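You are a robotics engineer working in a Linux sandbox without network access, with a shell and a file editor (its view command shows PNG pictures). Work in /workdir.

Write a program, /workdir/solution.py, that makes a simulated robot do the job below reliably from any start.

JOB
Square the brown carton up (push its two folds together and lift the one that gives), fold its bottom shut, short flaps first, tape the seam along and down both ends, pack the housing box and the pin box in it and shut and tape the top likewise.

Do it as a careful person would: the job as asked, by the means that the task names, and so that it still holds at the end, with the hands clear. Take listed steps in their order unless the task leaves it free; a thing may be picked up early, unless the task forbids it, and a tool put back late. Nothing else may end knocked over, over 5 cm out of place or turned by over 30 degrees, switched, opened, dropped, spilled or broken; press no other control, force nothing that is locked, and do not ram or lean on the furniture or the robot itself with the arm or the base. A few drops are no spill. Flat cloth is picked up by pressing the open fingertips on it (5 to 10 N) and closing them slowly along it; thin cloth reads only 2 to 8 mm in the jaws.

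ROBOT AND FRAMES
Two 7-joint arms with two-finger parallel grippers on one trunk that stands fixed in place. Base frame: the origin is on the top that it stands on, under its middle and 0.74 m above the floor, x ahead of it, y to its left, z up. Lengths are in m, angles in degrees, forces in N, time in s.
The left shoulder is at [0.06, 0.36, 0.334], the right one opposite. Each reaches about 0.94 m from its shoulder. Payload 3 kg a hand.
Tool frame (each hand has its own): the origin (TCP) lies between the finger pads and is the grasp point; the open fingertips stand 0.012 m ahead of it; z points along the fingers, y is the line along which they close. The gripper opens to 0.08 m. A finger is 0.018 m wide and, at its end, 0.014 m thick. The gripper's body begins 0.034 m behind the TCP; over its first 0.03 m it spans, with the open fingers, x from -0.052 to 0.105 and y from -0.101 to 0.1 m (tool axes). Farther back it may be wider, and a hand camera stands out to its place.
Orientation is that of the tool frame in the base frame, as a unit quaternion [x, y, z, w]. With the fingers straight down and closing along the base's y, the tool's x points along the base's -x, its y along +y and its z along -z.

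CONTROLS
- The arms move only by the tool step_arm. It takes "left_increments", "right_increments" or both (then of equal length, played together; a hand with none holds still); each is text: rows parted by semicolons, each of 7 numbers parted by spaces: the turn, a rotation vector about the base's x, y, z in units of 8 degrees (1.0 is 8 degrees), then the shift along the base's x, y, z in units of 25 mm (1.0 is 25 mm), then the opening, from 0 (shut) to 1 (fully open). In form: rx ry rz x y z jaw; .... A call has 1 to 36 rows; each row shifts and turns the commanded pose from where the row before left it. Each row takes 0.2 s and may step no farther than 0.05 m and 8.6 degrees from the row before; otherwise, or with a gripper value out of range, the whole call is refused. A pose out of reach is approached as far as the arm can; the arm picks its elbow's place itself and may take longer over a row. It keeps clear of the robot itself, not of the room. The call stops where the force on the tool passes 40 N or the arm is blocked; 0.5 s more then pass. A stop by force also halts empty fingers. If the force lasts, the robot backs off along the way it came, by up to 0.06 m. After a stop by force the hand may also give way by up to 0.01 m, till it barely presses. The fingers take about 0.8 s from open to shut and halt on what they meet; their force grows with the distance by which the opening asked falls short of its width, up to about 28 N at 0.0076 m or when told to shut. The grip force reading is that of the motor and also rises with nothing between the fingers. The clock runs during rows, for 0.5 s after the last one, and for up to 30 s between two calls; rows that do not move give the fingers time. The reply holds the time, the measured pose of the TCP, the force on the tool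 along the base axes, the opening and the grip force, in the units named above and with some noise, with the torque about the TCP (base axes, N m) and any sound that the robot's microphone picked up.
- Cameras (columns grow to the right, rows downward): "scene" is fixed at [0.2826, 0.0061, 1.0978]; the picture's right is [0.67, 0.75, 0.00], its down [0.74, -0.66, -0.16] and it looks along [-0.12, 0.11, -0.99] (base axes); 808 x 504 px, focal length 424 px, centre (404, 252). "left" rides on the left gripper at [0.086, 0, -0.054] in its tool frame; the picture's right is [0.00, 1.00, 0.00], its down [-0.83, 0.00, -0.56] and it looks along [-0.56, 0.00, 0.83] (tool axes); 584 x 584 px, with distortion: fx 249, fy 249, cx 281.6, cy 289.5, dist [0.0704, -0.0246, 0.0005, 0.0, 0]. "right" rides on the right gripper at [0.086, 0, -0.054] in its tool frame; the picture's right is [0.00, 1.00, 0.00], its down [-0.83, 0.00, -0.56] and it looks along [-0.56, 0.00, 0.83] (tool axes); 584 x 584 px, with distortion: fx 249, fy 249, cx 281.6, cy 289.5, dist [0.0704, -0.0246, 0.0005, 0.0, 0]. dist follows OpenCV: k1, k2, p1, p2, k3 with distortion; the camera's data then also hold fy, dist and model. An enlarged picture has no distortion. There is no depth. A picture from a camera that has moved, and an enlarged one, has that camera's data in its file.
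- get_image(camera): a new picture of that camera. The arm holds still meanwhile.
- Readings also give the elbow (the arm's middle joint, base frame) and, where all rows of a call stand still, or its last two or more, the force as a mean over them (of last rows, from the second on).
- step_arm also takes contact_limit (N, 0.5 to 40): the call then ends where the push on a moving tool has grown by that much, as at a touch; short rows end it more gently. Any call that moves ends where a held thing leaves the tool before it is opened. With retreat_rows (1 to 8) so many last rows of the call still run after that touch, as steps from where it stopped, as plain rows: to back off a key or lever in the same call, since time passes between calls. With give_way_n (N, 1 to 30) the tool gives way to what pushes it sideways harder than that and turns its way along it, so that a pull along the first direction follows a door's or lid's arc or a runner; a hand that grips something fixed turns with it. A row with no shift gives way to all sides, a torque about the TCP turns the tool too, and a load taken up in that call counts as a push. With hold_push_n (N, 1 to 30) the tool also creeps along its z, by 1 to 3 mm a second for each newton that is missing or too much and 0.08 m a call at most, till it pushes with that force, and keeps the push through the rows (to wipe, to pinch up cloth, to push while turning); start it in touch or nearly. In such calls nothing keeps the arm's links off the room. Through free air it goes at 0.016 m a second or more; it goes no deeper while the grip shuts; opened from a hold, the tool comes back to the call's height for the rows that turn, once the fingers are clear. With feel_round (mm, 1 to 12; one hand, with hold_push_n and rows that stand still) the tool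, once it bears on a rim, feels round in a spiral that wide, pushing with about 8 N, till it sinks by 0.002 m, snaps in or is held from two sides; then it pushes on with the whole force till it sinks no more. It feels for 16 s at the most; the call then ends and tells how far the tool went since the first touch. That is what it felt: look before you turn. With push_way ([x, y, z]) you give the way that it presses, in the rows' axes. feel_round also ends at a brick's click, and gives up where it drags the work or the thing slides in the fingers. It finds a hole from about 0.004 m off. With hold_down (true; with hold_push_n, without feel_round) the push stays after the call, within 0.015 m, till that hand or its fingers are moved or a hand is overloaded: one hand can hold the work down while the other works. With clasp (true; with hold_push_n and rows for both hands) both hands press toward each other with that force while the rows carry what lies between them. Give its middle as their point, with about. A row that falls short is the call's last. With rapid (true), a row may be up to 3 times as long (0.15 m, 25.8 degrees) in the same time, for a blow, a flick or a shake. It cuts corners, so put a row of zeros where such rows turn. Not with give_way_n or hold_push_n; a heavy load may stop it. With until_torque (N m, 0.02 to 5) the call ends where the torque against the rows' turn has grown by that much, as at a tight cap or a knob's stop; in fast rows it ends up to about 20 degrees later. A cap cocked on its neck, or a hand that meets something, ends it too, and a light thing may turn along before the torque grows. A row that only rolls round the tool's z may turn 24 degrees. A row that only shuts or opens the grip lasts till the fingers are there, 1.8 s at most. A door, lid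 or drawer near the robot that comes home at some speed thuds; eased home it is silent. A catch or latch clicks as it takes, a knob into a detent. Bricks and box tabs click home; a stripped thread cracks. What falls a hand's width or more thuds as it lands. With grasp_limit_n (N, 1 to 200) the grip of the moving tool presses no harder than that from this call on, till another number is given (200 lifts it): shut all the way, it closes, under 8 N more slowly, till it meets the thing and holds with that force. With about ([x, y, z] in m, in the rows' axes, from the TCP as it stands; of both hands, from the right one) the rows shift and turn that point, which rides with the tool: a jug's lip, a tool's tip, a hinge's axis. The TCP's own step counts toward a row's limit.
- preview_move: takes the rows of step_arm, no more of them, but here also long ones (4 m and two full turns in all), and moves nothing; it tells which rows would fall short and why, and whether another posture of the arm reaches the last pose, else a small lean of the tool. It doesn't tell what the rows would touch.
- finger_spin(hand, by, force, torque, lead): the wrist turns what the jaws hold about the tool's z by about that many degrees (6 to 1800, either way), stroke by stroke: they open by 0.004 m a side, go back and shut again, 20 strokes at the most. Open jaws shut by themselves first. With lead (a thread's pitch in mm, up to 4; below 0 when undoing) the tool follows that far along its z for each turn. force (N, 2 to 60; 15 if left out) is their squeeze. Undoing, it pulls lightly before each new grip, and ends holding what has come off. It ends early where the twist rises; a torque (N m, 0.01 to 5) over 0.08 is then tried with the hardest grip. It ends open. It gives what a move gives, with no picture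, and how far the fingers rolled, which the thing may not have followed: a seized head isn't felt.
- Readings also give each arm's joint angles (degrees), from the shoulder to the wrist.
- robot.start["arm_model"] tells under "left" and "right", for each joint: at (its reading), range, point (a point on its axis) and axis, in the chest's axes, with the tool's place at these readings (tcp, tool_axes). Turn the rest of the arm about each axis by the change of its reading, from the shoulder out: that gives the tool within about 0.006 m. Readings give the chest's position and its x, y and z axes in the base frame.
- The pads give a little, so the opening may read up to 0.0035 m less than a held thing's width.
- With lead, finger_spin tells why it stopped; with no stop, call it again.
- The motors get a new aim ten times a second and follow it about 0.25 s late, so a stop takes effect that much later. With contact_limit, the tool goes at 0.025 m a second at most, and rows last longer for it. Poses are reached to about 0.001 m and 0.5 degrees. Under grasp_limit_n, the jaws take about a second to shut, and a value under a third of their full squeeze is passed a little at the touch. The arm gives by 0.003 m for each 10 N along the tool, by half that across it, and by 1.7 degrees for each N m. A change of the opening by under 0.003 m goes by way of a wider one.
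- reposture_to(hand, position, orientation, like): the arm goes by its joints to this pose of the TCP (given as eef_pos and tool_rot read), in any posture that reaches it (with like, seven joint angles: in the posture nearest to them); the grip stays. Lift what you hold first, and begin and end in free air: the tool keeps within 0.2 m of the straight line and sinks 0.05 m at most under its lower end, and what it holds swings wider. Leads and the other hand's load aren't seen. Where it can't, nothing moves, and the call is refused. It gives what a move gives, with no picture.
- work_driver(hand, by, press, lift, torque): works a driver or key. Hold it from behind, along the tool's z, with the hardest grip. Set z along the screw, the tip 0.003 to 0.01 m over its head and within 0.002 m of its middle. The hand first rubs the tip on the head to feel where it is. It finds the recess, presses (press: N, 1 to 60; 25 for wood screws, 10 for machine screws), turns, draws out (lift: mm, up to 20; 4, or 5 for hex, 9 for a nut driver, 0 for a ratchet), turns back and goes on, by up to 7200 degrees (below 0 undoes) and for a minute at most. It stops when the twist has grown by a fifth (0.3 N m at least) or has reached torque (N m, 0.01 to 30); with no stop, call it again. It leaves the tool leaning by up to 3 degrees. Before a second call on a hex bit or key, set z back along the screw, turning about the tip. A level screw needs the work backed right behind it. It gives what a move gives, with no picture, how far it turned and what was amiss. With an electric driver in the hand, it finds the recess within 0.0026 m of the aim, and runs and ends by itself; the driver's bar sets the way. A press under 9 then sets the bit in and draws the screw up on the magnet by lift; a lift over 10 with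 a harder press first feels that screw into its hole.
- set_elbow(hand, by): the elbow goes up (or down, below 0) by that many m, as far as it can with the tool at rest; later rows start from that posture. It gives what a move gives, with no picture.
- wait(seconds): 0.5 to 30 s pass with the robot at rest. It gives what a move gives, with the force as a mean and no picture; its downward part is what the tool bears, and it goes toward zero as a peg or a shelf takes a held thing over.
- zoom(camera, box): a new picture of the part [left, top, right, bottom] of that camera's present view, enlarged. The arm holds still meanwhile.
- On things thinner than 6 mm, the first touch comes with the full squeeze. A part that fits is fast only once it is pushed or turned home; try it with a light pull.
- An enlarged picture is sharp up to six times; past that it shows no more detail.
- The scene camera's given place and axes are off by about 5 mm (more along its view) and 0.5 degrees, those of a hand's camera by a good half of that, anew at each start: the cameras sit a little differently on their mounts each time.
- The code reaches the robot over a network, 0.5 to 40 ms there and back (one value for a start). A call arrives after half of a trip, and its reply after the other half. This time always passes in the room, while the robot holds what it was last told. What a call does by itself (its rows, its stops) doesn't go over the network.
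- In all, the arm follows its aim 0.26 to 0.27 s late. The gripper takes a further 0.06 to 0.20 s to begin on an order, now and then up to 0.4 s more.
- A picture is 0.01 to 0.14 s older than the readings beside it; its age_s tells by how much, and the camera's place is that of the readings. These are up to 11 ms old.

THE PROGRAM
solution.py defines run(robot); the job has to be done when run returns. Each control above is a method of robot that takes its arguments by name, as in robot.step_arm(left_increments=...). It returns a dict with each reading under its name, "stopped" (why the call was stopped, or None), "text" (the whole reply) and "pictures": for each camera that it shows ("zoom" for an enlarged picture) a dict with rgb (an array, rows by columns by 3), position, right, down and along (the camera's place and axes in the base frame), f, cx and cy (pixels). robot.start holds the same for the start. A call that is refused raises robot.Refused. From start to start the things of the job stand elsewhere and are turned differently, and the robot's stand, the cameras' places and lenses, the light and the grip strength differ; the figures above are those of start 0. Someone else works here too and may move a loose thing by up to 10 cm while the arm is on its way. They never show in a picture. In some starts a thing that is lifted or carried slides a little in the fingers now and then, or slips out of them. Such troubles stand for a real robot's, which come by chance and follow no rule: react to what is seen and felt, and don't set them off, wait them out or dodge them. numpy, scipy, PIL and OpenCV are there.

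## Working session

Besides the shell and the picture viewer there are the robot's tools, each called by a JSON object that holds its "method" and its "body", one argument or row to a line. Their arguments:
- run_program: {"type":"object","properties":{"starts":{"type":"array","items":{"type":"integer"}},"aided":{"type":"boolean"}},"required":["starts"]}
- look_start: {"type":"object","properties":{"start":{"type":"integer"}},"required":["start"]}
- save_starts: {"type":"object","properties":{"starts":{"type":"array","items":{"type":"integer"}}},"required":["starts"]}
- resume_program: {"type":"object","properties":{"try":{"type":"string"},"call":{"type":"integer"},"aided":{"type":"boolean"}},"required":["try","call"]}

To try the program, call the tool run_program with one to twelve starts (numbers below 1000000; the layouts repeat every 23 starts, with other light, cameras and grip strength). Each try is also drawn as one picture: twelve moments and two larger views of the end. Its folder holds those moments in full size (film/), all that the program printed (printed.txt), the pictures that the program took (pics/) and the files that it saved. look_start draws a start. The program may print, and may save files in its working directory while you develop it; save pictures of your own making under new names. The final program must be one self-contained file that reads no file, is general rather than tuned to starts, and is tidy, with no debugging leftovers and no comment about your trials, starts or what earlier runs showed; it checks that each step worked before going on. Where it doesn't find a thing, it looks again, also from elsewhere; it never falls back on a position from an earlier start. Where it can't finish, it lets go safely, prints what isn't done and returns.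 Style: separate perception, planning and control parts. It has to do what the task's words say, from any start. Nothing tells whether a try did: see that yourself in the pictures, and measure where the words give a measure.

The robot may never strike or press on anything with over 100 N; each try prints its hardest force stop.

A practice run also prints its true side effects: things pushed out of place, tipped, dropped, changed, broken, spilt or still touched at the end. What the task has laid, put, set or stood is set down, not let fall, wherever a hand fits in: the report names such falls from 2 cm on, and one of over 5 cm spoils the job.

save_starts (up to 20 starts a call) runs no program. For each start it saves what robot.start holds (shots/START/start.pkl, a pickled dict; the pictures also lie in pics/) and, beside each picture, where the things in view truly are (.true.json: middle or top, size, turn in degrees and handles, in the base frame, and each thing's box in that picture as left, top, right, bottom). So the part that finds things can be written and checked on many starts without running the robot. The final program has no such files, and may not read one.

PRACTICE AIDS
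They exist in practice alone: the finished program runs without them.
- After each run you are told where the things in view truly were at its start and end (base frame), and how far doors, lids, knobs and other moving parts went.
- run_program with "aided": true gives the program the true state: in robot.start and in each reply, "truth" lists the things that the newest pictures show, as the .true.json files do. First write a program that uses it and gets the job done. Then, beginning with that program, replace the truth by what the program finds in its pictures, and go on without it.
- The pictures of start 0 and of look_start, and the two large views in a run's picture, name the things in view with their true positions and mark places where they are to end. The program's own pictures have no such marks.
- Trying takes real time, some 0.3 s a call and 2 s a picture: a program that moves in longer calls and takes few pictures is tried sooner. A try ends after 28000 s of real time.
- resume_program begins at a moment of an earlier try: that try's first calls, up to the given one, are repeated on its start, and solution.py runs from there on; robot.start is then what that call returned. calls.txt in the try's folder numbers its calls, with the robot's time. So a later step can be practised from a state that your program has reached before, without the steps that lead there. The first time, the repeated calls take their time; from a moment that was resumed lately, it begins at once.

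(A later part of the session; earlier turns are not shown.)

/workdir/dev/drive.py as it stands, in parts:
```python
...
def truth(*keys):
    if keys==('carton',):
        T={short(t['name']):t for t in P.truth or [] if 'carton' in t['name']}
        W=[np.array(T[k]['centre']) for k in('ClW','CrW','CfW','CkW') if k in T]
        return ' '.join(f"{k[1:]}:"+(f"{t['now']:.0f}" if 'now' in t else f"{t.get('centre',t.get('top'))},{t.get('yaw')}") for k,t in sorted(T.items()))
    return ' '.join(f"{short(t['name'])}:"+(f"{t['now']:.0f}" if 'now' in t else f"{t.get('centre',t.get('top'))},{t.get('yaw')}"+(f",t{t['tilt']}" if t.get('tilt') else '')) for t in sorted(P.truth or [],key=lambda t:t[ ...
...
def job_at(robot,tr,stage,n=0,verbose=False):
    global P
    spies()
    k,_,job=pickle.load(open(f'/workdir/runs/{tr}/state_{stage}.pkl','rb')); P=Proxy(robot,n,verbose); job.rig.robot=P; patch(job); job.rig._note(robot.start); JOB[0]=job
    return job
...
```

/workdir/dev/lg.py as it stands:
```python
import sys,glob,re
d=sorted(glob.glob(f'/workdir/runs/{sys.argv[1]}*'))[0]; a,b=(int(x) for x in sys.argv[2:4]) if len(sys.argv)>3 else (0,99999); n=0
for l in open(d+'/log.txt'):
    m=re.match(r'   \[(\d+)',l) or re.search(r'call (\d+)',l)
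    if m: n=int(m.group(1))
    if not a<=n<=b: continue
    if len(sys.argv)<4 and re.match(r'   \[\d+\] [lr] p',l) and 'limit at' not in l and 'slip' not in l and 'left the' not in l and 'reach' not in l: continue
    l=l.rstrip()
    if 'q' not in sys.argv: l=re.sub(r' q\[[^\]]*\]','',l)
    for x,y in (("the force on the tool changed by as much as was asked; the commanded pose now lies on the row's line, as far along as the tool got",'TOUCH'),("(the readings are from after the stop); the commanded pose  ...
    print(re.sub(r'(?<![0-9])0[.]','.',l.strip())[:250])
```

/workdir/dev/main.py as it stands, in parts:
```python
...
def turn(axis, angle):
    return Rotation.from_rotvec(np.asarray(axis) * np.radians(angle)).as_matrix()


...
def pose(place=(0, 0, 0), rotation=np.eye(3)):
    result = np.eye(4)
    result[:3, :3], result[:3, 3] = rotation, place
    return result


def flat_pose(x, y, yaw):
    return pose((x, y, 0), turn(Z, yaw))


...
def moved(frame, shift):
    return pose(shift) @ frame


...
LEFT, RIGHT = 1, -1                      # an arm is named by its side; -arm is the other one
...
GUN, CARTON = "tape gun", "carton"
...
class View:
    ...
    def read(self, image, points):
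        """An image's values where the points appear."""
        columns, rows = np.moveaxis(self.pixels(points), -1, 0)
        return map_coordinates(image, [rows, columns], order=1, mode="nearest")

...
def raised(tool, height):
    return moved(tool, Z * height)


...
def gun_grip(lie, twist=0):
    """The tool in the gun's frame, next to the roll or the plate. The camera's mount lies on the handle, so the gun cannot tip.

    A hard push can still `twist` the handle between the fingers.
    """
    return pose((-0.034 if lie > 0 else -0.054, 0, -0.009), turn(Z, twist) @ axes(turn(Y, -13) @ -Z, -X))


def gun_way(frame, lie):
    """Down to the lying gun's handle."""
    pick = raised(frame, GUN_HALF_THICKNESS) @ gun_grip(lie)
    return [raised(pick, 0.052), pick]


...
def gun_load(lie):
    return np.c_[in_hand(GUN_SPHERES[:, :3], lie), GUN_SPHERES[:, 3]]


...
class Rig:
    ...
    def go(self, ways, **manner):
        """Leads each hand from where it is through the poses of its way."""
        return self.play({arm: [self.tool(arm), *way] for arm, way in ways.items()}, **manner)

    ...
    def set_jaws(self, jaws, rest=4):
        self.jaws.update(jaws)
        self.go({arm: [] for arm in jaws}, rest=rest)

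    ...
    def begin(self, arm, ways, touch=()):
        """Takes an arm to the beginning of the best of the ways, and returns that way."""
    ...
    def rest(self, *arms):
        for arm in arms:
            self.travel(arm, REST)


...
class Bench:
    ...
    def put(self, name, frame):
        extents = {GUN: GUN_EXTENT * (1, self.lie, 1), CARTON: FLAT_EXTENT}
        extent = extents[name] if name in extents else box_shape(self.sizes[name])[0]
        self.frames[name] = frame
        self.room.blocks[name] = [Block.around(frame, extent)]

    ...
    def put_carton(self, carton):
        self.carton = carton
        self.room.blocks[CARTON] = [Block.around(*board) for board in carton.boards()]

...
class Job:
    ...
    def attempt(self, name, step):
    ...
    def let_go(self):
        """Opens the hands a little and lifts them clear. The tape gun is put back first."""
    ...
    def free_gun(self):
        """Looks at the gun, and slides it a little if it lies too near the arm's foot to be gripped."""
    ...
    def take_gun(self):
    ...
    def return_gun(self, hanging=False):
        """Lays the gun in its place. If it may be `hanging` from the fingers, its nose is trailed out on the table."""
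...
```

```bash
cd /workdir; cat dev/drive.py; cat solution.py; cat dev/faultwrap.py | head -60; python3 dev/lg.py 109_start161 280 340 | cut -c1-220
```

```text
"""dev harness: logs, pickles the job at each stage, resumes."""
import sys,pickle,json,time,os,traceback,glob
sys.path.insert(0,'/workdir/dev')
import numpy as np, main
from main import *
np.set_printoptions(precision=4,suppress=True,linewidth=200)
class Proxy:
    def __init__(s,robot,n0=0,verbose=False):
        s._r=robot; s.n=n0; s.start=robot.start; s.Refused=robot.Refused; s.truth=robot.start.get('truth'); s.verbose=verbose; s.t=robot.start['time_s']; s.pic=0
    def __getattr__(s,name):
        f=getattr(s._r,name)
        def call(**kw):
            try: r=f(**kw)
            except s.Refused as e:
                print(f'   [{s.n}] REFUSED {name} {str(e)[:60]}',*(refusal(kw) if name=='reposture_to' else ())); raise
            s.n+=1; s.t=r.get('time_s',s.t)
            if name in('get_image','zoom'):
                s.pic+=1
                if 'truth' in r: s.truth=r['truth']
                if kw.get('camera')=='scene': print(f'   [{s.n}|pic{s.pic}] scene',truth('carton'))
            extra=[l[:260] for l in r.get('text','').split('\n') if name in('step_arm','reposture_to','wait') and l and not l.startswith(('time_s','left_','right_','chest')) and 'so far' not in l and 'joints allow' not in l]
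            if name=='step_arm' and (s.verbose or [e for e in extra if 'as much as' not in e]):
                hs=[h for h in('left','right') if h+'_increments' in kw or np.linalg.norm(r.get(h+'_contact_force',0))>8]
                print(f'   [{s.n}]',*[f"{h[0]} p{np.round(r[h+'_eef_pos'],4).tolist()} F{r[h+'_contact_force']} o{r[h+'_opening']}{' T%s'%r[h+'_wrist_torque'][0] if r[h+'_grasp_force']>15 else ''}{' M%s'%np.round(r[h+'_mean force'],1).tolist() if h+'_mean force' in r else ''}{' g%.0f'%r[h+'_grasp_force'] if r[h+'_grasp_force']>15 else ''} q{np.round(r[h+'_joint angles']).astype(int).tolist()}" for h in hs],{k:v for k,v in kw.items() if 'incr' not in k and k!='push_way'} or '',*extra)
            elif name=='reposture_to' and (hs:=[h for h in('left','right') if np.linalg.norm(r.get(h+'_contact_force',0))>8]): print(f'   [{s.n}]',*[f"{h[0]} p{np.round(r[h+'_eef_pos'],4).tolist()} F{r[h+'_contact_force']} rp" for h in hs],*extra)
            elif extra and name!='step_arm': print(f'   [{s.n}] {name}',*extra)
            if PEEK[0] and name=='step_arm' and JOB[0].holds_gun() and abs(JOB[0].rig.tool(JOB[0].side)[1,3])<0.4: peek(s,r)
            return r
        return call
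PEEK=[False]
def peek(s,r):
    job=JOB[0]; job.rig._note(r); T={}
    for c in('scene',ARM_NAME[-job.side]):
        q=s._r.get_image(camera=c); s.n+=1; T.update({t['name']:t for t in q['truth']})
    G=job.rig.tool(job.side)@np.linalg.inv(gun_grip())
    pickle.dump((G,T,job.carton),open(f'peek_{s.n:04d}.pkl','wb'))
P=None; QUIET=[False]; JOB=[None]
def refusal(kw):
    import sc
    job=JOB[0]; arm=1 if kw['hand']=='left' else -1; a=job.room.joints[arm]; b=np.array(kw['like']); o=Option(0,None,np.linspace(a,b,10))
    return kw['hand'],a.round().astype(int).tolist(),b.round().astype(int).tolist(),sc.parts(job.room,arm,o),sc.who(job.room,arm,o)
def short(n): return n.replace('brown carton','C').replace(' bottom flap','B').replace(' top flap','T').replace(' wall','W').replace('left','l').replace('right','r').replace('front','f').replace('back','k').replace(' ','')
def truth(*keys):
    if keys==('carton',):
        T={short(t['name']):t for t in P.truth or [] if 'carton' in t['name']}
        W=[np.array(T[k]['centre']) for k in('ClW','CrW','CfW','CkW') if k in T]
        return ' '.join(f"{k[1:]}:"+(f"{t['now']:.0f}" if 'now' in t else f"{t.get('centre',t.get('top'))},{t.get('yaw')}") for k,t in sorted(T.items()))
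    return ' '.join(f"{short(t['name'])}:"+(f"{t['now']:.0f}" if 'now' in t else f"{t.get('centre',t.get('top'))},{t.get('yaw')}"+(f",t{t['tilt']}" if t.get('tilt') else '')) for t in sorted(P.truth or [],key=lambda t:t['name']) if any(k in t['name'] for k in keys))
def spy(name,keys):
    f=getattr(main,name)
    def g(*a,**k):
        r=f(*a,**k); m=r[-1] if isinstance(r,tuple) else r
        if name in('fit_tube','fit_carton'):
            v=a[0]; pickle.dump((name,(v.rgb,v.frame,v.focal,v.centre,v.lens,v.blockers),a[1:],P.truth),open(f'fit_{P.n:04d}.pkl','wb'))
        if QUIET[0]: return r
        if name=='find_box': keys[:]=[{'blue':'housing','green':'pin box'}[a[1]]]
        print(f'   [{P.n}|pic{P.pic}] {name}',(f'{m.values.round(3).tolist()} a{m.agreement:.2f} v{m.visible:.2f}' if isinstance(m,Match) else f'{m.x:.4f} {m.y:.4f} {m.yaw:.2f}' if isinstance(m,Carton) else m),'|',truth(*keys)); return r
    setattr(main,name,g)
def spies():
    for n,k in (('find_box',['box']),('find_gun',['gun']),('find_flat_carton',['carton']),('fit_tube',['carton']),('fit_carton',['carton'])): spy(n,k)
    for n in('seam_taped','end_taped'): spy(n,[])
    rk=main.ranked
    def ranked(room,arm,found):
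        r=rk(room,arm,found)
        if not r or r[0].score<0.5: print(f'   [{P.n}] plan {ARM_NAME[arm]}',f'{r[0].score:.2f} {r[0].path[0].round().astype(int).tolist()}' if r else f'NONE best {max([o.score for o in found],default=-9):.2f}')
        return r
    main.ranked=ranked
def run(robot,resume=None,until=None,verbose=False,extra=None,once=True):
    global P
    spies()
    if resume:
        k,n,job=pickle.load(open(f'/workdir/runs/{resume[0]}/state_{resume[1]}.pkl','rb')); P=Proxy(robot,n,verbose); job.rig.robot=P; patch(job)
    else: k=0; P=Proxy(robot,0,verbose); job=Job(P)
    steps=job.steps(); JOB[0]=job
    try:
        for i in range(k,len(steps)+1):
            job.rig.robot=None; pickle.dump((i,P.n,job),open(f'state_{i}.pkl','wb')); job.rig.robot=P
            if i==len(steps) or i==until: print(f'== reached {i} call {P.n} t {P.t:.0f}'); break
            print(f'== {i} {steps[i][0]} call {P.n} t {P.t:.0f}'); QUIET[0]=i==0
            if once: steps[i][1]()
            elif not job.attempt(*steps[i]): print('GAVE UP'); break
        if extra: extra(job,P)
    except Exception:
        print('FAILED',''.join(traceback.format_exc().splitlines(True)[-9:]))
def patch(job):
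    b=job.bench
    if 'lie' not in b.__dict__: b.lie=1; b.gun_fell=False; b.frames[GUN]=b.frames[GUN]@pose((0,-0.015,0))
    job.rig.sounds=[]; job.rig.__dict__.setdefault('corrections',{}); job.__dict__.setdefault('gun_room',0.4)
def job_at(robot,tr,stage,n=0,verbose=False):
    global P
    spies()
    k,_,job=pickle.load(open(f'/workdir/runs/{tr}/state_{stage}.pkl','rb')); P=Proxy(robot,n,verbose); job.rig.robot=P; patch(job); job.rig._note(robot.start); JOB[0]=job
    return job
def quiet(robot,**k):
    out=sys.stdout; t=time.time()
    with open('log.txt','w',buffering=1) as f:
        sys.stdout=f
        try: run(robot,**{'once':False,**k})
        finally: sys.stdout=out
    L=open('log.txt').read().split('\n'); print(*[l[:170] for l in L if l.startswith(('While','GAVE','FAILED','== reached','main.','Not done')) or 'Error' in l][-12:],f'real {time.time()-t:.0f}s',sep='\n')
import sys,pickle; sys.path.insert(0,'/workdir/dev'); import drive, main
from main import *
def run(robot):
    drive.spies()
    k,n,job=pickle.load(open('/workdir/runs/109_start161/state_6.pkl','rb')); P=drive.P=drive.Proxy(robot,n,False); job.rig.robot=P; drive.JOB[0]=job; drive.QUIET[0]=False
    rig=job.rig; J=rig._judge
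    def judge(reply,exact=True):
        rig._note(reply)
        if job.holds_gun():
            print(P.n,rig.tool(LEFT)[:3,3].round(3),'F',rig.force(LEFT),'T',reply['left_wrist_torque'],'o',rig.opening(LEFT),np.round(rig.room.joints[LEFT]).astype(int),'gap %.3f'%rig.room.clearance(LEFT,rig.room.joints[LEFT][None])[0])
        return J(reply,exact)
    rig._judge=judge
    def stop(d):
        robot.get_image(camera='scene'); robot.get_image(camera='left'); robot.get_image(camera='right'); robot.zoom(camera='scene',box=[330,60,730,360])
        pickle.dump(rig.room,open('room.pkl','wb')); raise KeyError
    job.meet_wall=stop
    try: job.tape()
    except KeyError: pass
import sys,os; sys.path.insert(0,'/workdir/dev'); import drive, faults
PLANS={161:dict(first=.30),162:dict(second=.40),163:dict(first=.40),164:dict(second=.50),165:dict(first=.43),166:dict(first=.32),167:dict(second=.54),168:dict(first=.37)}
def run(robot):
    drive.quiet(faults.Faulty(robot,PLANS.get(int(os.getcwd().split('start')[-1]),{})),verbose=True)
[280|pic27] find_gun [.085,.587,190.761] a.97 v1.00 | redtapegun:[.086,.586,.029],-170.0
[281] r p[.2029,-.0036,.2007] F[-.9,-2.4,11.2] rp
[282] r p[.2029,-.0036,.2007] F[-.7,-2.1,11.9] rp
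[283] r p[.2029,-.0035,.2007] F[-.8,-1.7,12.0] rp
[284] r p[.203,-.0035,.2007] F[-.7,-2.5,12.6] rp
[285] l p[.1159,.6087,.0709] F[.1,1.0,-.1] o.0601 M[-.2,-.2,-.1] r p[.203,-.0035,.2007] F[-1.0,-1.9,11.5] o.0261 M[-.6,-1.8,11.9]
[286] l p[.1152,.6092,.025] F[.0,.1,-1.2] o.0601 r p[.203,-.0035,.2007] F[.0,-2.0,11.4] o.0261 {lim: 6}
[287] l p[.1169,.6084,.0195] F[-.2,-.4,-.5] o.0601 r p[.203,-.0035,.2007] F[-.1,-1.9,12.7] o.0261 {lim: 3} stopped in row 8 (left hand): TOUCH
[288] l p[.1162,.6084,.0194] F[.5,1.3,2.0] o.0219 T-.13 M[-.2,.2,.6] g28 r p[.2031,-.0034,.2007] F[-.5,-1.3,11.7] o.0261 M[-.5,-1.8,11.7]
[289] l p[.1157,.6088,.0725] F[1.4,-.4,-4.2] o.0219 T.14 g28 r p[.2031,-.0034,.2007] F[-.4,-2.2,12.6] o.0261
[290] r p[.2032,-.0034,.2007] F[-.5,-2.0,11.5] rp
[291] r p[.2031,-.0033,.2007] F[.1,-1.5,12.4] rp
[292] r p[.2031,-.0033,.2007] F[-.4,-2.0,12.0] rp
[293] r p[.2031,-.0033,.2007] F[-.3,-1.7,11.8] rp
[294] r p[.2032,-.0033,.2007] F[.8,-2.4,11.6] rp
[295] r p[.2029,-.0032,.2007] F[.9,-2.9,12.0] rp
[296] r p[.2031,-.0032,.2007] F[-1.3,-1.1,12.1] rp
[297] l p[.17,.3333,.2496] F[.4,5.3,1.5] o.0241 T.49 g28 r p[.2031,-.0032,.2007] F[-.6,-2.2,12.0] o.0265
[298] l p[.1719,.3095,.2497] F[.8,3.0,-2.1] o.0241 T.4 g28 r p[.2031,-.0033,.2007] F[-.6,-1.2,11.7] o.0265 {lim: 2.5}
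While trying to tape the bottom: the roller found no wall.
[299] l p[.1721,.3195,.2608] F[.2,1.3,-4.6] o.0243 T.53 g29 r p[.2031,-.0032,.2007] F[-.9,-1.4,12.1] o.0265
[300] r p[.2027,-.0036,.2668] F[-.2,.4,1.4] o.0268
[305] plan left .49 [-66,18,5,148,152,-25,-24]
[310] REFUSED left [-39,-7,-14,166,112,30,-55] [-66,18,5,148,152,-25,-24] jm:7.500 dex:.017 base:.061@9/10 s35-5 self:.102@0/10 s16-1 other:.463@0/10 s0-0
[311] l p[.2489,.6496,.1043] F[9.4,-.6,-6.9] o.022 T-.06 g28
[316] l p[.1142,.6073,.0447] F[-.7,-.4,-.4] o.0216 T-.03 g28  stopped in row 4 (left hand): FORCE 40 N
[317] r p[.4125,-.36,.7902] F[.4,.2,.0] o.0597 M[-.2,.1,.1]
[318] plan left .49 [-66,18,5,148,152,-25,-24]
[320] l p[.1163,.609,.0431] F[-1.2,-2.0,19.9] o.0219 T-.05 g28
[321] l p[.1163,.609,.0429] F[-.1,-.5,.1] o.0219 T-.06 g28 {lim: 2.5} stopped in row 2 (left hand): TOUCH
[322] l p[.116,.6085,.0429] F[.0,1.0,.3] o.0598 M[.0,-.1,.2]
[323] l p[.114,.6083,.0931] F[.4,-.6,.2] o.0598
[329|pic28] fit_carton [.201,.039,4.4,-2.2,94.413,94.577,54.055,55.164] a1.00 v1.00 | :[.288,.043,.137],94.0 fB:53 fT:1 inside:[.201,.036,.181],94.0 kB:54 kT:1 kW:92 lB:94 lT:0 lW:88 rB:95 rT:13 rW:88
[332] r p[.2016,.0395,.3052] F[.0,.5,.0] o.0798 M[-.3,-.1,-.1]
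[333] r p[.2005,.0396,.2467] F[.4,.6,-.5] o.0798 {lim: 10}
[334] r p[.2006,.0389,.2356] F[-.2,.0,.0] o.08 {lim: 2.5} stopped in row 8 (right hand): TOUCH
[335] r p[.201,.0394,.2312] F[.1,.1,3.0] o.0798 M[.1,-.2,2.4] {push: 5}
[336] r p[.2002,.0503,.2283] F[-.7,.2,1.1] o.0798 {push: 5}
[337] r p[.2023,.049,.2984] F[.2,-.2,.2] o.08
[339|pic29] fit_carton [.2,.047,2.54,-1.716,94.396,94.577,52.57,53.586] a.99 v1.00 | :[.287,.048,.137],92.0 fB:54 fT:1 inside:[.2,.044,.181],92.0 kB:54 kT:1 kW:92 lB:94 lT:0 lW:88 rB:95 rT:13 rW:88
```

```bash
cd /workdir; sleep 120; cat /tmp/dry_plain.txt; echo ----; cat /tmp/dry_flip.txt
```

```text
== 1 side 1 91s
   plan 0.69 x0.200 g0.69 h1.00 b0.65 
   tape/run_tape/tack/<genexpr>/onward -0.27 jm:-4.267 dex:0.109
   tape/run_tape/tack/<genexpr>/onward -0.20 jm:-3.280 dex:0.109
   tape/run_tape/tack/<genexpr>/onward -0.14 jm:-2.292 dex:0.109
   tape/run_tape/tack/<genexpr>/onward -0.08 jm:-1.305 dex:0.109
   tape/run_tape/tack/<genexpr>/onward -0.02 jm:-0.317 dex:0.109
   tape/run_tape/tack/<genexpr>/onward 0.04 jm:0.672 dex:0.109
   !tape/run_tape/tack err0.000 jm2 gap0.044
   !tape/run_tape/tack err0.000 jm2 gap0.045
   !tape/run_tape/tack err0.000 jm2 gap0.046
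   pack_boxes/carry_box/reach_box 0.29 jm:13.415 dex:0.080 other:0.009 housing box:0.032 pin box:-0.008 carton:0.012
   pack_boxes/carry_box/reach_box/onward 0.29 jm:13.415 dex:0.077 other:0.009 pin box:-0.000 carton:0.012
   plan 0.49 x0.190 g0.70 h1.00 b0.45 
   tape/run_tape/tack/<genexpr>/onward 0.26 jm:4.136 dex:0.108 other:0.015 pin box:0.009
== 15 side -1 97s
   plan 0.66 x0.190 g0.68 h0.62 b1.00 
   pack_boxes/carry_box/reach_box 0.29 jm:13.415 dex:0.080 other:0.009 housing box:0.032 pin box:-0.008 carton:0.012
   pack_boxes/carry_box/reach_box/onward 0.29 jm:13.415 dex:0.077 other:0.009 pin box:-0.000 carton:0.012
   plan 0.45 x0.180 g0.54 h0.42 b0.65 jm:13.532 dex:0.078 base:0.014 self:0.016 other:-0.047 pin box:0.022 leaflet:0.023 | jm:10.017 dex:0.017 post:0.024 carton:0.015 | jm:10.476 dex:0.094 post:0.021 carton:0.032
----
```

```bash
cd /workdir; ls runs | tail -5; cat runs/110_start161/printed.txt | cut -c1-200 | tail -30; python3 dev/lg.py 109_start161 245 280 | cut -c1-200 | grep -v "rp$" | tail -22; sed -n 295,300p runs/109_start161/calls.txt | cut -c1-200
```

```text
109_start171
109_start172
109_start174
109_start175
110_start161
   [293] r p[0.2031, -0.0019, 0.2004] F[-1.5, -1.6, 10.1] rp
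   [294] r p[0.2031, -0.0019, 0.2004] F[-0.7, -1.8, 11.9] rp
299 [0.116 0.606 0.071] F [ 0.  -0.6 -4.1] T [0.11, -0.17, 0.0] o 0.022 [ -18   28  -58  148 -150  -25  -91] gap 0.049
   [300] r p[0.2032, -0.0018, 0.2004] F[-0.7, -1.9, 8.4] rp
300 [0.068 0.67  0.064] F [-1.1  0.  -4.2] T [0.18, -0.22, 0.03] o 0.022 [ -14   40  -62  143 -152  -19  -94] gap 0.033
   [300] REFUSED reposture_to it found no way there; nothing moved left [-14, 40, -62, 143, -152, -19, -94] [29, -3, -82, 153, -159, -8, -143] jm:5.000 dex:0.008 base:0.115@0/10 s24-6 self:0.075@9/10 
301 [0.17  0.672 0.102] F [ 0.5 -0.7 -3.6] T [-0.05, -0.26, -0.02] o 0.022 [   2   23  -70  146 -154  -15 -115] gap 0.073
   [302] r p[0.2033, -0.0017, 0.2004] F[-0.7, -2.5, 10.5] rp
302 [0.137 0.703 0.107] F [ 0.8  0.4 -4.1] T [0.01, -0.29, -0.01] o 0.022 [   0   23  -77  149 -140   -9 -134] gap 0.076
   [303] r p[0.2034, -0.0018, 0.2008] F[-1.1, -2.7, 12.1] rp
303 [0.085 0.731 0.115] F [-1.1  0.3 -3.1] T [0.03, -0.24, -0.01] o 0.022 [  -2   22  -84  152 -129   -3 -152] gap 0.068
   [304] r p[0.2035, -0.0018, 0.2008] F[-0.5, -0.8, 8.4] rp
304 [0.131 0.779 0.116] F [ 0.4 -0.5 -3.2] T [0.14, -0.25, 0.0] o 0.022 [  -3   19  -74  150 -111   13 -137] gap 0.059
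   [305] r p[0.2035, -0.0018, 0.2008] F[-0.3, -1.5, 9.2] rp
305 [0.163 0.797 0.126] F [ 0.4  0.6 -4.3] T [0.17, -0.12, 0.01] o 0.022 [  -4   16  -63  149  -93   30 -122] gap 0.053
   [306] r p[0.2035, -0.0018, 0.2008] F[-1.6, -1.6, 12.6] rp
306 [0.184 0.782 0.139] F [-0.5  0.  -3.7] T [0.23, -0.08, -0.01] o 0.022 [  -6   13  -53  148  -75   46 -106] gap 0.043
   [307] r p[0.2035, -0.0018, 0.2008] F[-0.4, -2.1, 11.9] rp
307 [0.2   0.732 0.154] F [-0.7 -0.8 -3.8] T [0.17, 0.03, 0.02] o 0.022 [ -7  10 -42 147 -58  63 -91] gap 0.044
   [308] r p[0.2035, -0.0017, 0.2008] F[-0.3, -2.5, 13.2] rp
308 [0.213 0.655 0.172] F [-0.8 -0.5 -4.6] T [0.11, 0.09, 0.03] o 0.022 [ -9   7 -30 146 -40  79 -75] gap 0.056
   [309] r p[0.2035, -0.0017, 0.2008] F[-0.7, -1.1, 10.9] rp
309 [0.228 0.555 0.204] F [ 0.3 -0.7 -4.5] T [0.1, 0.07, 0.01] o 0.022 [ -4   4 -26 144 -22  96 -60] gap 0.079
   [310] r p[0.2035, -0.0017, 0.2008] F[-0.8, -2.0, 10.1] rp
310 [0.241 0.449 0.256] F [-0.7  0.7 -4.2] T [0.1, 0.06, 0.0] o 0.022 [  0   0 -21 143  -5 113 -45] gap 0.081
   [311] r p[0.2035, -0.0017, 0.2008] F[-0.1, -1.7, 9.9] rp
311 [0.211 0.391 0.254] F [ 0.3 -0.6 -3.6] T [0.09, 0.04, -0.01] o 0.022 [ -8  -5  -6 151   1 112 -43] gap 0.051
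   [312] r p[0.2036, -0.0017, 0.2008] F[-0.8, -2.5, 11.8] rp
312 [0.171 0.347 0.25 ] F [ 0.9  0.9 -2.9] T [0.14, -0.12, -0.02] o 0.022 [-12 -10   6 159   7 111 -41] gap 0.007
313 [0.172 0.335 0.25 ] F [ 2.7  1.5 -4.5] T [0.24, -0.19, -0.03] o 0.022 [-11  -9   7 159   9 111 -40] gap -0.004
[248|pic25] fit_carton [.197,-.006,-.202,-1.888,94.483,94.625,46.94,46.916] a.98 v1.00 | :[.284,-.009,.137],90.0 fB:46 fT:0 inside:[.197,-.009,.181],90.0 kB:47 kT:2 kW:92 lB:94 lT:0 lW:88 rB:95 rW:88
[252] r p[.1974,-.006,.3145] F[.0,-.1,.9] o.0798 M[.1,-.1,-.1]
[253] r p[.1965,-.006,.2565] F[-.7,-.3,.1] o.0798 {lim: 10}
[254] r p[.1968,-.0063,.2442] F[.5,.6,.4] o.0799 {lim: 2.5} stopped in row 8 (right hand): TOUCH
[255] r p[.1968,-.006,.2392] F[-.2,-.3,3.1] o.0799 M[.0,.0,2.3] {push: 5}
[256] r p[.1996,.0502,.2348] F[-1.9,1.2,2.0] o.0799 {push: 5}
[257] r p[.2004,.0493,.304] F[-.1,-.2,-.4] o.0798
[260|pic26] fit_carton [.199,.047,3.9,-2.19,94.457,94.625,46.306,46.207] a.98 v1.00 | :[.286,.049,.137],94.0 fB:46 fT:1 inside:[.199,.043,.181],94.0 kB:47 kT:1 kW:92 lB:94 lT:0 lW:88 rB:95 rW:88
[265] r p[.2032,-.003,.2931] F[1.0,.5,-.3] o.0798 M[.1,.1,-.2]
[266] r p[.2014,-.0029,.2723] F[-.7,-.7,.0] o.0798
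[267] r p[.2024,-.0036,.254] F[.7,.5,.2] o.0719 {lim: 30}
[268] r p[.2022,-.0025,.25] F[-.2,.3,1.4] o.063 {lim: 30}
[269] r p[.2023,-.0022,.2442] F[-.1,-.4,2.2] o.055 {lim: 30}
[270] r p[.2025,-.0041,.2404] F[.1,.9,2.3] o.0482 {lim: 30}
[271] r p[.2005,-.0037,.235] F[.4,-.5,4.2] o.0426 {lim: 30}
[272] r p[.2031,-.0024,.2285] F[-1.6,.9,3.2] o.0372 {lim: 30}
[273] r p[.2024,-.0031,.2232] F[.1,2.4,5.8] o.0324 {lim: 30}
[274] r p[.2023,-.0038,.2182] F[-.4,.2,6.3] o.0293 {lim: 30}
[275] r p[.203,-.0039,.2112] F[-1.1,.9,5.6] o.0265 {lim: 30}
[276] r p[.2026,-.0035,.2046] F[.6,-2.5,7.1] o.0261 {lim: 30}
[277] r p[.2027,-.0036,.2007] F[-1.1,-2.1,11.2] o.0261 M[-.9,-1.5,9.8] {push: 11,'hold_down': True}
[280|pic27] find_gun [.085,.587,190.761] a.97 v1.00 | redtapegun:[.086,.586,.029],-170.0
295 625.7 s reposture_to
296 627.2 s reposture_to
297 628.8 s step_arm
298 632.1 s step_arm
299 633.8 s step_arm
300 637.0 s step_arm
```

```bash
cd /workdir; cat /tmp/dry_flip.txt | cut -c1-200; grep -n "class Carton" -A22 src/b_shapes.py; sed -n 326,330p runs/109_start161/calls.txt; python3 dev/lg.py 109_start161 340 400 | cut -c1-200 | grep -v "rp$" | tail -32
```

```text
47:class Carton:
48-    """The carton on end. Its seam runs along its y, and `bends` are those of the upper flaps."""
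49-    x: float
50-    y: float
51-    yaw: float
52-    middle: float                        # height of the walls' middle
53-    shear: float = 0.0
54-    bends: dict = field(default_factory=lambda: dict.fromkeys(SHORT_FLAPS + LONG_FLAPS, 0.0))
55-
56-    @property
57-    def frame(self):
58-        return flat_pose(self.x, self.y, self.yaw)
59-
60-    @property
61-    def top(self):
62-        return self.middle + SHUT_END
63-
64-    @property
65-    def shut(self):
66-        return replace(self, bends=dict.fromkeys(self.bends, 90.0))
67-
68-    def hinge(self, flap):
69-        """A flap's hinge in the carton's frame: x runs along it, y points into the carton."""
326 683.5 s reposture_to
327 685.0 s reposture_to
328 686.8 s reposture_to
329 686.8 s get_image
330 709.5 s reposture_to
[343] r p[.2023,-.0034,.2927] F[.9,.5,-.7] o.08 M[.1,-.1,-.0]
[344] r p[.2023,-.0035,.2738] F[-.1,.8,-.1] o.08
[345] r p[.2011,-.003,.2538] F[.7,.6,.0] o.0718 {lim: 30}
[346] r p[.2026,-.0033,.2484] F[-.3,-.2,-.6] o.0627 {lim: 30}
[347] r p[.2016,-.0022,.2448] F[-.2,-.5,-.1] o.0559 {lim: 30}
[348] r p[.2025,-.003,.2412] F[.2,.4,1.8] o.0489 {lim: 30}
[349] r p[.2023,-.0033,.2338] F[-.2,-1.7,3.1] o.0417 {lim: 30}
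[350] r p[.2008,-.0037,.2294] F[.2,-.8,4.2] o.0364 {lim: 30}
[351] r p[.2021,-.0033,.2234] F[.6,-.7,3.8] o.0325 {lim: 30}
[352] r p[.2024,-.0032,.2171] F[-1.6,2.1,4.4] o.0294 {lim: 30}
[353] r p[.202,-.0036,.2107] F[-1.1,.0,5.0] o.0272 {lim: 30}
[354] r p[.2027,-.0033,.2058] F[-.8,-.8,6.1] o.0262 {lim: 30}
[355] r p[.2029,-.0036,.2008] F[-.7,-2.2,12.8] o.0257 M[-.6,-1.6,9.2] {push: 11,'hold_down': True}
[358|pic30] find_gun [.207,.614,162.035] a.14 v1.00 | redtapegun:[.267,.622,.027],11.0,t176
[368|pic31] scene :[.243,.022,.137],92.0 inside:[.156,.018,.181],92.0
[368|pic31] find_gun [.218,.59,178.14] a.23 v1.00 |
[371|pic32] find_gun [.0,.0,.0] a.00 v.00 |
[373|pic33] find_gun [.0,.0,.0] a.00 v.00 |
[375|pic34] find_gun [.0,.0,.0] a.00 v.00 |
[377|pic35] find_gun [.209,.61,167.252] a.27 v1.00 |
[380|pic36] find_gun [.0,.0,.0] a.00 v.00 |
[385|pic37] find_gun [.0,.0,.0] a.00 v.00 |
[387|pic38] find_gun [.206,.582,198.456] a.45 v.45 |
[389|pic39] find_gun [.0,.0,.0] a.00 v.00 |
[391|pic40] find_gun [.0,.0,.0] a.00 v.00 |
[394|pic41] find_gun [.0,.0,.0] a.00 v.00 |
While trying to tape the bottom: the tape gun is nowhere to be seen.
[397] l p[.4115,.3599,.7904] F[.2,.3,-.6] o.0716 M[-.1,-.1,.0]
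[398] r p[.4112,-.3605,.7907] F[-.7,.5,-.3] o.0596 M[.1,.0,.0]
```

```bash
cd /workdir; sleep 20; cat /tmp/dry_flip.txt | cut -c1-200; cat > solution.py <<'E'
import sys,pickle; sys.path.insert(0,'/workdir/dev'); import drive, main
from main import *
def run(robot):
    early=robot.start['time_s']<660
    out=sys.stdout; f=open('log.txt','w',buffering=1); sys.stdout=f
    try:
        job=drive.job_at(robot,'109_start161',6,298 if early else 328,True); rig=job.rig
        job.bench.put_carton(replace(job.carton,x=.199,y=.047,yaw=3.9,shear=-2.19))
        frame=flat_pose(.085,.587,190.761)@pose((0,-0.015,0))
        if early:
            job.gun_home=frame; job.room.blocks.pop(GUN); job.room.loads[LEFT]=gun_load(1); rig.jaws={LEFT:0,RIGHT:0.026}
            job.let_go()
        else:
            job.bench.put(GUN,frame); job.bench.gun_fell=True
        print('OK' if job.attempt('tape',job.tape) else 'GAVE UP')
    finally:
        sys.stdout=out
    print(*[l[:170] for l in open('log.txt').read().split('\n') if l.startswith(('While','GAVE','OK'))],sep='\n')
E
```

```text
(no output)
```

```bash
cd /workdir; while pgrep -f dry.py >/dev/null; do sleep 3; done; cat /tmp/dry_flip.txt | cut -c1-220
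```

```text
== 1 side 1 108s
   plan 0.57 x0.190 g0.54 h0.68 b1.00 
   pack_boxes/carry_box/reach_box 0.29 jm:13.415 dex:0.080 other:0.009 housing box:0.032 pin box:-0.008 carton:0.012
   pack_boxes/carry_box/reach_box/onward 0.29 jm:13.415 dex:0.077 other:0.009 pin box:-0.000 carton:0.012
   plan 0.56 x0.190 g0.56 h0.52 b0.86 
== 15 side -1 78s
   plan 0.36 x0.200 g0.53 h1.00 b0.33 jm:8.445 dex:0.105 other:-0.063 | jm:23.268 dex:0.161 carton:0.028 | jm:22.476 dex:0.094
   tape/run_tape/tack/<genexpr>/onward -0.43 jm:-6.937 dex:0.102
   tape/run_tape/tack/<genexpr>/onward -0.37 jm:-5.943 dex:0.102
   tape/run_tape/tack/<genexpr>/onward -0.31 jm:-4.948 dex:0.102
   tape/run_tape/tack/<genexpr>/onward -0.25 jm:-3.952 dex:0.102
   tape/run_tape/tack/<genexpr>/onward -0.18 jm:-2.956 dex:0.102
   tape/run_tape/tack/<genexpr>/onward -0.12 jm:-1.960 dex:0.102
   tape/run_tape/tack/<genexpr>/onward -0.06 jm:-0.964 dex:0.102
   tape/run_tape/tack/<genexpr>/onward 0.00 jm:0.033 dex:0.102
   !tape/run_tape/tack err0.000 jm1 gap0.044
   !tape/run_tape/tack err0.000 jm1 gap0.045
   !tape/run_tape/tack err0.000 jm1 gap0.046
   !tape/run_tape/tack err0.000 jm2 gap0.047
   !tape/run_tape/tack err0.000 jm2 gap0.049
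   !tape/run_tape/tack err0.000 jm2 gap0.050
   pack_boxes/carry_box/reach_box 0.29 jm:13.415 dex:0.080 other:0.009 housing box:0.032 pin box:-0.008 carton:0.012
   pack_boxes/carry_box/reach_box/onward 0.29 jm:13.415 dex:0.077 other:0.009 pin box:-0.000 carton:0.012
   plan 0.43 x0.190 g0.70 h1.00 b0.39 jm:16.192 dex:0.106 base:0.033 other:-0.064 pin box:0.021 | jm:18.332 dex:0.080 post:0.032 carton:0.028 | jm:25.833 dex:0.102 post:0.024
   tape/run_tape/tack/<genexpr>/onward 0.05 jm:0.775 dex:0.102 other:0.015 pin box:0.010
   !tape/run_tape/tack err0.000 jm2 gap0.020
```

{"method": "resume_program", "body": {
  "try": "109_start161",
  "call": 298,
  "aided": true
}}

```text
start 161: the program ran to its end; ended at 1026 s after 172 calls; force stops 0; side effects: none; picture: runs/111_start161/film.png
truly, at the start (base frame, m): housing box middle [0.196, -0.172, 0.015], turned -57.0 degrees; brown carton inside top [0.16, 0.165, 0.089], turned 90.0 degrees; pin box middle [0.043, -0.122, 0.02], turned -80.0 degrees; brown carton right bottom flap middle [0.205, 0.37, 0.005], turned to -0.0 degrees (shut 90.0, open 0.0); brown carton back bottom flap middle [0.209, 0.335, 0.012], turned to 0.0 degrees (shut 90.0, open 0.0); red tape gun middle [0.086, 0.586, 0.029], turned -170.0 degrees; brown carton back wall middle [0.115, 0.335, 0.012], turned to 178.0 degrees (shut 90.0, open 0.0)
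truly, at the end (base frame, m): brown carton middle [0.285, 0.052, 0.137], turned 94.0 degrees; housing box middle [0.248, -0.269, 0.015], turned 180.0 degrees; brown carton inside top [0.199, 0.046, 0.181], turned 94.0 degrees; brown carton left bottom flap middle [0.206, -0.03, 0.18], turned to 94.2 degrees (shut 90.0, open 0.0); brown carton left wall middle [0.207, -0.073, 0.137], turned to 87.8 degrees (shut 90.0, open 0.0); brown carton front bottom flap middle [0.242, 0.049, 0.187], turned to 90.2 degrees (shut 90.0, open 0.0); brown carton back bottom flap middle [0.155, 0.049, 0.187], turned to 90.4 degrees (shut 90.0, open 0.0); brown carton left top flap middle [0.207, -0.073, 0.047], turned to 0.0 degrees (shut 90.0, open 0.0); brown carton back wall middle [0.112, 0.046, 0.137], turned to 92.2 degrees (shut 90.0, open 0.0); brown carton right bottom flap middle [0.191, 0.128, 0.179], turned to 95.0 degrees (shut 90.0, open 0.0); brown carton front top flap middle [0.285, 0.052, 0.043], turned to 0.7 degrees (shut 90.0, open 0.0); brown carton right wall middle [0.19, 0.171, 0.137], turned to 87.8 degrees (shut 90.0, open 0.0)
truly, parts that move: brown carton right bottom flap turns from 90 (shut) to 0 (open) degrees: -0 at the start, -0 to 95.3 on the way, 95 at the end; brown carton back bottom flap turns from 90 (shut) to 0 (open) degrees: 0 at the start, 0 to 90.4 on the way, 90.4 at the end; brown carton back wall turns from 90 (shut) to 0 (open) degrees: 178 at the start, 91.8 to 178 on the way, 92.2 at the end; brown carton front bottom flap turns from 90 (shut) to 0 (open) degrees: 46.2 at the start, 46.2 to 90.4 on the way, 90.2 at the end; brown carton left bottom flap turns from 90 (shut) to 0 (open) degrees: 94.5 at the start, 94.2 to 94.5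 on the way, 94.2 at the end; brown carton right wall turns from 90 (shut) to 0 (open) degrees: 88.1 at the start, 87.7 to 88.2 on the way, 87.8 at the end; brown carton left wall turns from 90 (shut) to 0 (open) degrees: 88.1 at the start, 87.7 to 88.2 on the way, 87.8 at the end; brown carton back top flap turns from 90 (shut) to 0 (open) degrees: 1.7 at the start, 0.5 to 1.9 on the way, 1.5 at the end
OK
```

```bash
cd /workdir; python3 dev/lg.py 111_start161 298 380 | cut -c1-200 | grep -v "rp$" | head -50
```

```text
[299] l p[.1705,.336,.261] F[.5,-.7,-3.8] o.0223 T.11 g28 r p[.2033,-.0031,.2005] F[-.6,-1.8,12.3] o.0263
[300] r p[.2034,-.0031,.2005] F[.3,-2.7,12.1] o.0263 M[-.8,-1.6,11.0] {push: 11,'hold_down': True}
[301] l p[.2905,.3362,.3799] F[.3,.0,-4.0] o.0223 T.13 g28 r p[.2034,-.003,.2005] F[-1.3,-2.2,11.9] o.0263  heard: snap
[302] r p[.203,-.0025,.2664] F[-.2,-.7,.2] o.0269
[307] plan left .12 [-142,-95,56,165,47,97,60]
[311] l p[.1156,.6087,.0671] F[.6,-1.1,-4.2] o.0223 T.13 g28
[312] l p[.1151,.6077,.0198] F[.1,.3,-4.4] o.0223 T.15 g28 {lim: 2.5} stopped in row 26 (left hand): TOUCH
[313] l p[.1145,.607,.0199] F[-1.5,.5,.9] o.0598 M[-.5,-.1,.7]
[314] l p[.1137,.6074,.0702] F[.5,-.3,.1] o.0598
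[318] l p[.4116,.3605,.7903] F[-.5,-.1,-.4] o.0718 M[.0,-.2,.1]
[319] r p[.4123,-.3602,.79] F[-.1,-.7,-.1] o.0597 M[.0,.1,.1]
[322|pic1] fit_carton [.2,.046,3.893,-2.122,94.489,94.618,53.97,55.005] a1.00 v1.00 | :[.287,.049,.137],94.0 fB:54 fT:2 inside:[.201,.043,.181],94.0 kB:54 kT:1 kW:92 lB:94 lW:88 rB:95 rW:88
[325] r p[.2009,.0462,.3051] F[.2,.4,-.7] o.0799 M[.0,.3,-.1]
[326] r p[.1994,.0468,.2468] F[-.1,-.4,.3] o.0799 {lim: 10}
[327] r p[.1999,.0467,.235] F[-1.7,-.3,.5] o.0798 {lim: 2.5} stopped in row 9 (right hand): TOUCH
[328] r p[.2001,.046,.2308] F[.7,.6,1.7] o.0799 M[-.0,.4,2.6] {push: 5}
[329] r p[.1995,.0493,.2278] F[.0,.6,3.4] o.08 {push: 5}
[330] r p[.2019,.0485,.2975] F[-.2,.1,-1.2] o.08
[332|pic2] fit_carton [.199,.047,3.326,-1.93,94.464,94.618,53.247,53.316] a1.00 v1.00 | :[.286,.05,.137],93.0 fB:54 fT:1 inside:[.199,.045,.181],93.0 kB:54 kT:1 kW:92 lB:94 lW:88 rB:95 rW:88
[336] r p[.2024,-.0021,.2928] F[-.3,-.7,.0] o.08 M[-.2,.1,.1]
[337] r p[.2018,-.0035,.2728] F[-.9,.8,.7] o.08
[338] r p[.2019,-.0026,.2538] F[-.1,.5,-.2] o.0717 {lim: 30}
[339] r p[.2017,-.0027,.2494] F[.4,1.1,.9] o.063 {lim: 30}
[340] r p[.2014,-.0019,.2446] F[-.5,.0,1.7] o.0558 {lim: 30}
[341] r p[.2035,-.0018,.2409] F[.1,-.4,2.5] o.0479 {lim: 30}
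[342] r p[.2018,-.0031,.2339] F[.6,1.0,2.3] o.042 {lim: 30}
[343] r p[.2015,-.003,.2299] F[-.1,-.5,3.7] o.0367 {lim: 30}
[344] r p[.2015,-.0026,.2231] F[.4,-.4,4.9] o.0325 {lim: 30}
[345] r p[.202,-.0027,.2162] F[.7,.1,5.7] o.0292 {lim: 30}
[346] r p[.2028,-.0028,.211] F[-.5,-.2,5.6] o.0273 {lim: 30}
[347] r p[.2027,-.0028,.2056] F[-.3,.7,6.9] o.0262 {lim: 30}
[348] r p[.2031,-.0027,.2006] F[-.8,-3.1,8.8] o.0257 M[-.4,-1.8,8.9] {push: 11,'hold_down': True}
[351|pic3] find_gun [.081,.6,191.396] a1.00 v1.00 | redtapegun:[.085,.585,.029],-169.0
[351|pic3] find_gun [.247,.634,11.82] a.56 v1.00 | redtapegun:[.085,.585,.029],-169.0
[356] l p[.115,.6073,.0724] F[-.3,-.8,-1.0] o.06 M[.2,-.1,.1] r p[.2032,-.0025,.2006] F[-.7,-3.2,11.6] o.0267 M[-.4,-2.9,11.8]
[357] l p[.1132,.6069,.0257] F[.3,-.8,.1] o.06 r p[.2033,-.0024,.2006] F[-.4,-3.2,11.9] o.0264 {lim: 6}
[358] l p[.1131,.6066,.0192] F[.3,-.1,.8] o.06 r p[.2033,-.0024,.2006] F[-1.1,-3.1,11.8] o.0264 {lim: 3} stopped in row 9 (left hand): TOUCH
[359] l p[.1125,.6072,.019] F[-.8,.3,3.5] o.022 T.27 M[-.4,.2,1.2] g28 r p[.2033,-.0024,.2006] F[.2,-2.4,13.0] o.0264 M[-.4,-2.4,11.6]
[360] l p[.1157,.6067,.0714] F[.0,.5,-4.9] o.022 T.13 g29 r p[.2033,-.0023,.2006] F[.8,-2.6,11.5] o.0264
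[369] l p[.1733,.3351,.2491] F[.2,-.5,-4.1] o.022 T.14 g28 r p[.2033,-.0022,.2006] F[-.2,-1.8,10.8] o.0265
[370] l p[.174,.3238,.2486] F[.7,.5,-3.9] o.022 T.16 g28 r p[.2033,-.0022,.2006] F[.0,-.6,11.4] o.0264 {lim: 2.5} heard: rip stopped in row 9 (left hand): TOUCH
[371] l p[.1746,.3214,.2479] F[-.6,6.5,-3.6] o.022 T.7 M[-.2,5.5,-3.6] g28 r p[.2033,-.0023,.2006] F[-.2,-1.2,11.9] o.0264 M[.0,-1.8,11.6] {push: np.float64(7.5357142857142865)}
[372] l p[.176,.3057,.3126] F[-.5,1.8,-3.3] o.0224 T.2 g28 r p[.2033,-.0023,.2006] F[-.7,-1.6,11.7] o.0264 {push: np.float64(7.5357142857142865)} heard: rip,rip
[373] l p[.1778,.2709,.3472] F[-.2,.2,-3.5] o.022 T.01 g28 r p[.2033,-.0022,.2006] F[.6,-1.9,11.7] o.0264
[374] l p[.178,.2713,.3351] F[.7,.9,2.3] o.022 T-.57 M[-.0,.3,-2.1] g29 r p[.2034,-.0022,.2006] F[-.1,-1.7,11.4] o.0264 M[-.0,-1.7,11.5] {push: np.float64(7.5357142857142865)} heard: rip
[375] l p[.1811,.2346,.3401] F[-.1,1.2,4.4] o.0221 T-.79 g28 r p[.2034,-.0022,.2006] F[.4,-1.4,11.3] o.0264 {push: np.float64(7.5357142857142865)} heard: rip
[376] r p[.2014,-.0028,.2885] F[.3,.0,-.3] o.0268
```

View /workdir/runs/111_start161/film.png

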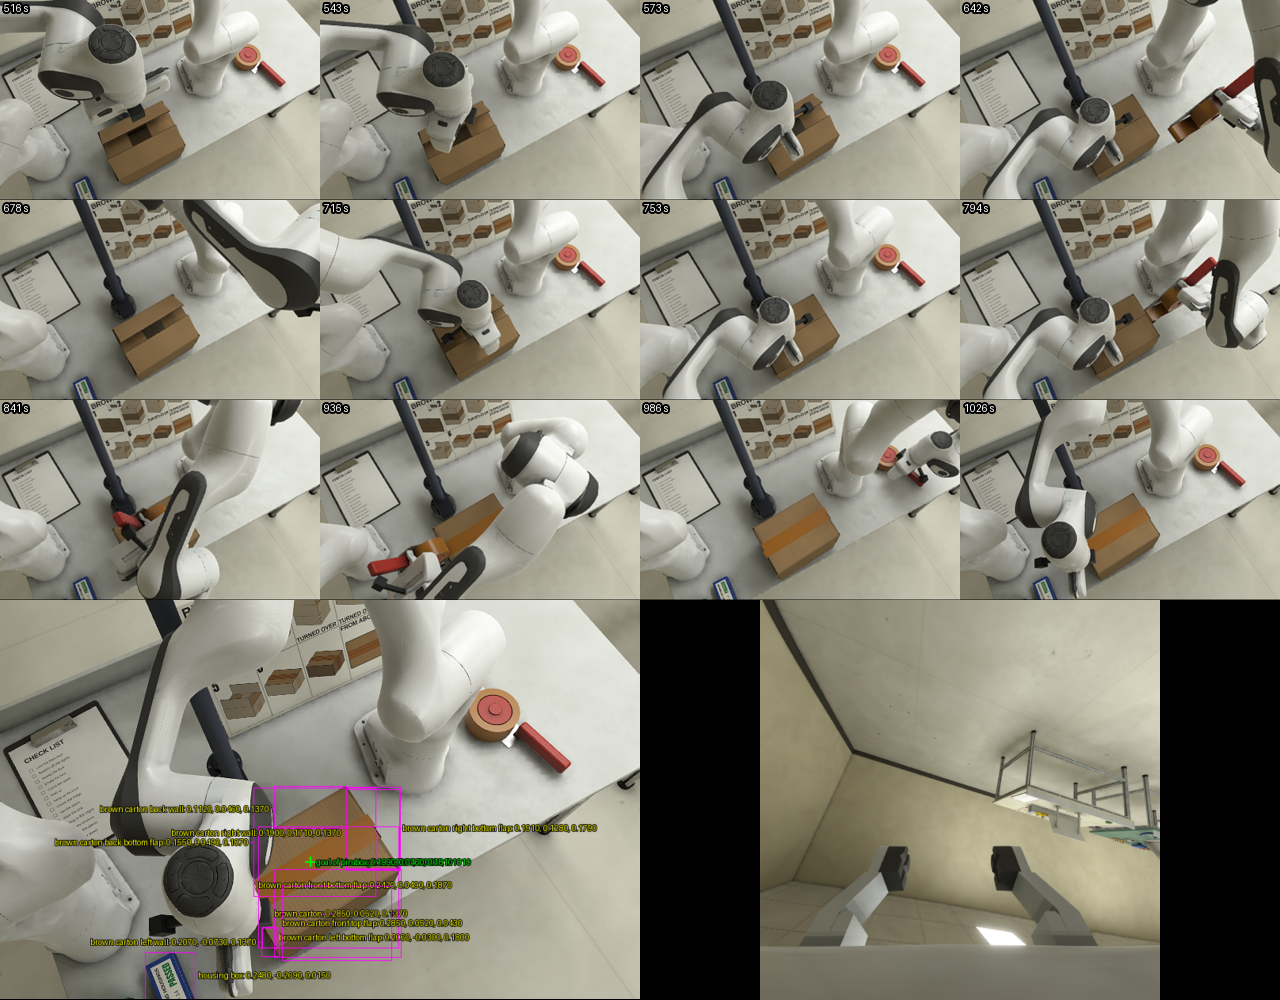

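```bash
cd /workdir; cat > solution.py <<'E'
import sys,pickle; sys.path.insert(0,'/workdir/dev'); import drive, main
from main import *
def shot(P,cams=('scene',)):
    for c in cams: P.get_image(camera=c)
    print('   TRUTH',drive.truth('gun'))
def hang(job,P):
    rig,arm=job.rig,job.side
    frame=job.free_gun()
    above,pick=[moved(t,frame[:3,0]*-0.03+Z*0.008) for t in gun_way(frame,1)]
    rig.begin(arm,[[above,pick]],(GUN,'table')); rig.jaws[arm]=0.06
    rig.go({arm:[above]},rest=4); rig.go({arm:[pick]},stride=0.005,contact_limit=6); rig.set_jaws({arm:0},rest=8)
    job.gun_home=frame; job.room.blocks.pop(GUN); job.room.loads[arm]=gun_load(1)
    try:
        rig.go({arm:[raised(above,0.15)]},stride=0.01,exact=False,grasp_limit_n=14,rest=8)
        rig.go({arm:[]},rest=5,grasp_limit_n=200)
        shot(P)
        rig.rest(arm)
    except Trouble as t: print('T',t)
    shot(P)
    job.let_go(); shot(P)
def flip(job,P):
    rig,arm=job.rig,job.side
    job.take_gun(); home=job.gun_home
    ways=[[pose((0.17,0.63,z),turn(Z,yaw)@turn(X,roll))@gun_grip(1)] for z in (0.125,) for yaw in range(0,360,30) for roll in (112,-112)]
    rig.begin(arm,ways,('table',)); shot(P)
    try: rig.set_jaws({arm:0.08},rest=10)
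    except Trouble as t: print('T',t)
    job.let_go(); shot(P)
def run(robot):
    out=sys.stdout; f=open('log.txt','w',buffering=1); sys.stdout=f
    try:
        job=drive.job_at(robot,'109_start161',6,245,True); P=drive.P
        hang(job,P)
        if job.gun_home is not None: job.take_gun(); job.return_gun()
        flip(job,P)
        print('OK' if job.attempt('tape',job.tape) else 'GAVE UP')
    finally:
        sys.stdout=out
    print(*[l[:170] for l in open('log.txt').read().split('\n') if l.startswith(('While','GAVE','OK','T ','   TRUTH'))],sep='\n')
E
```

```text
(no output)
```

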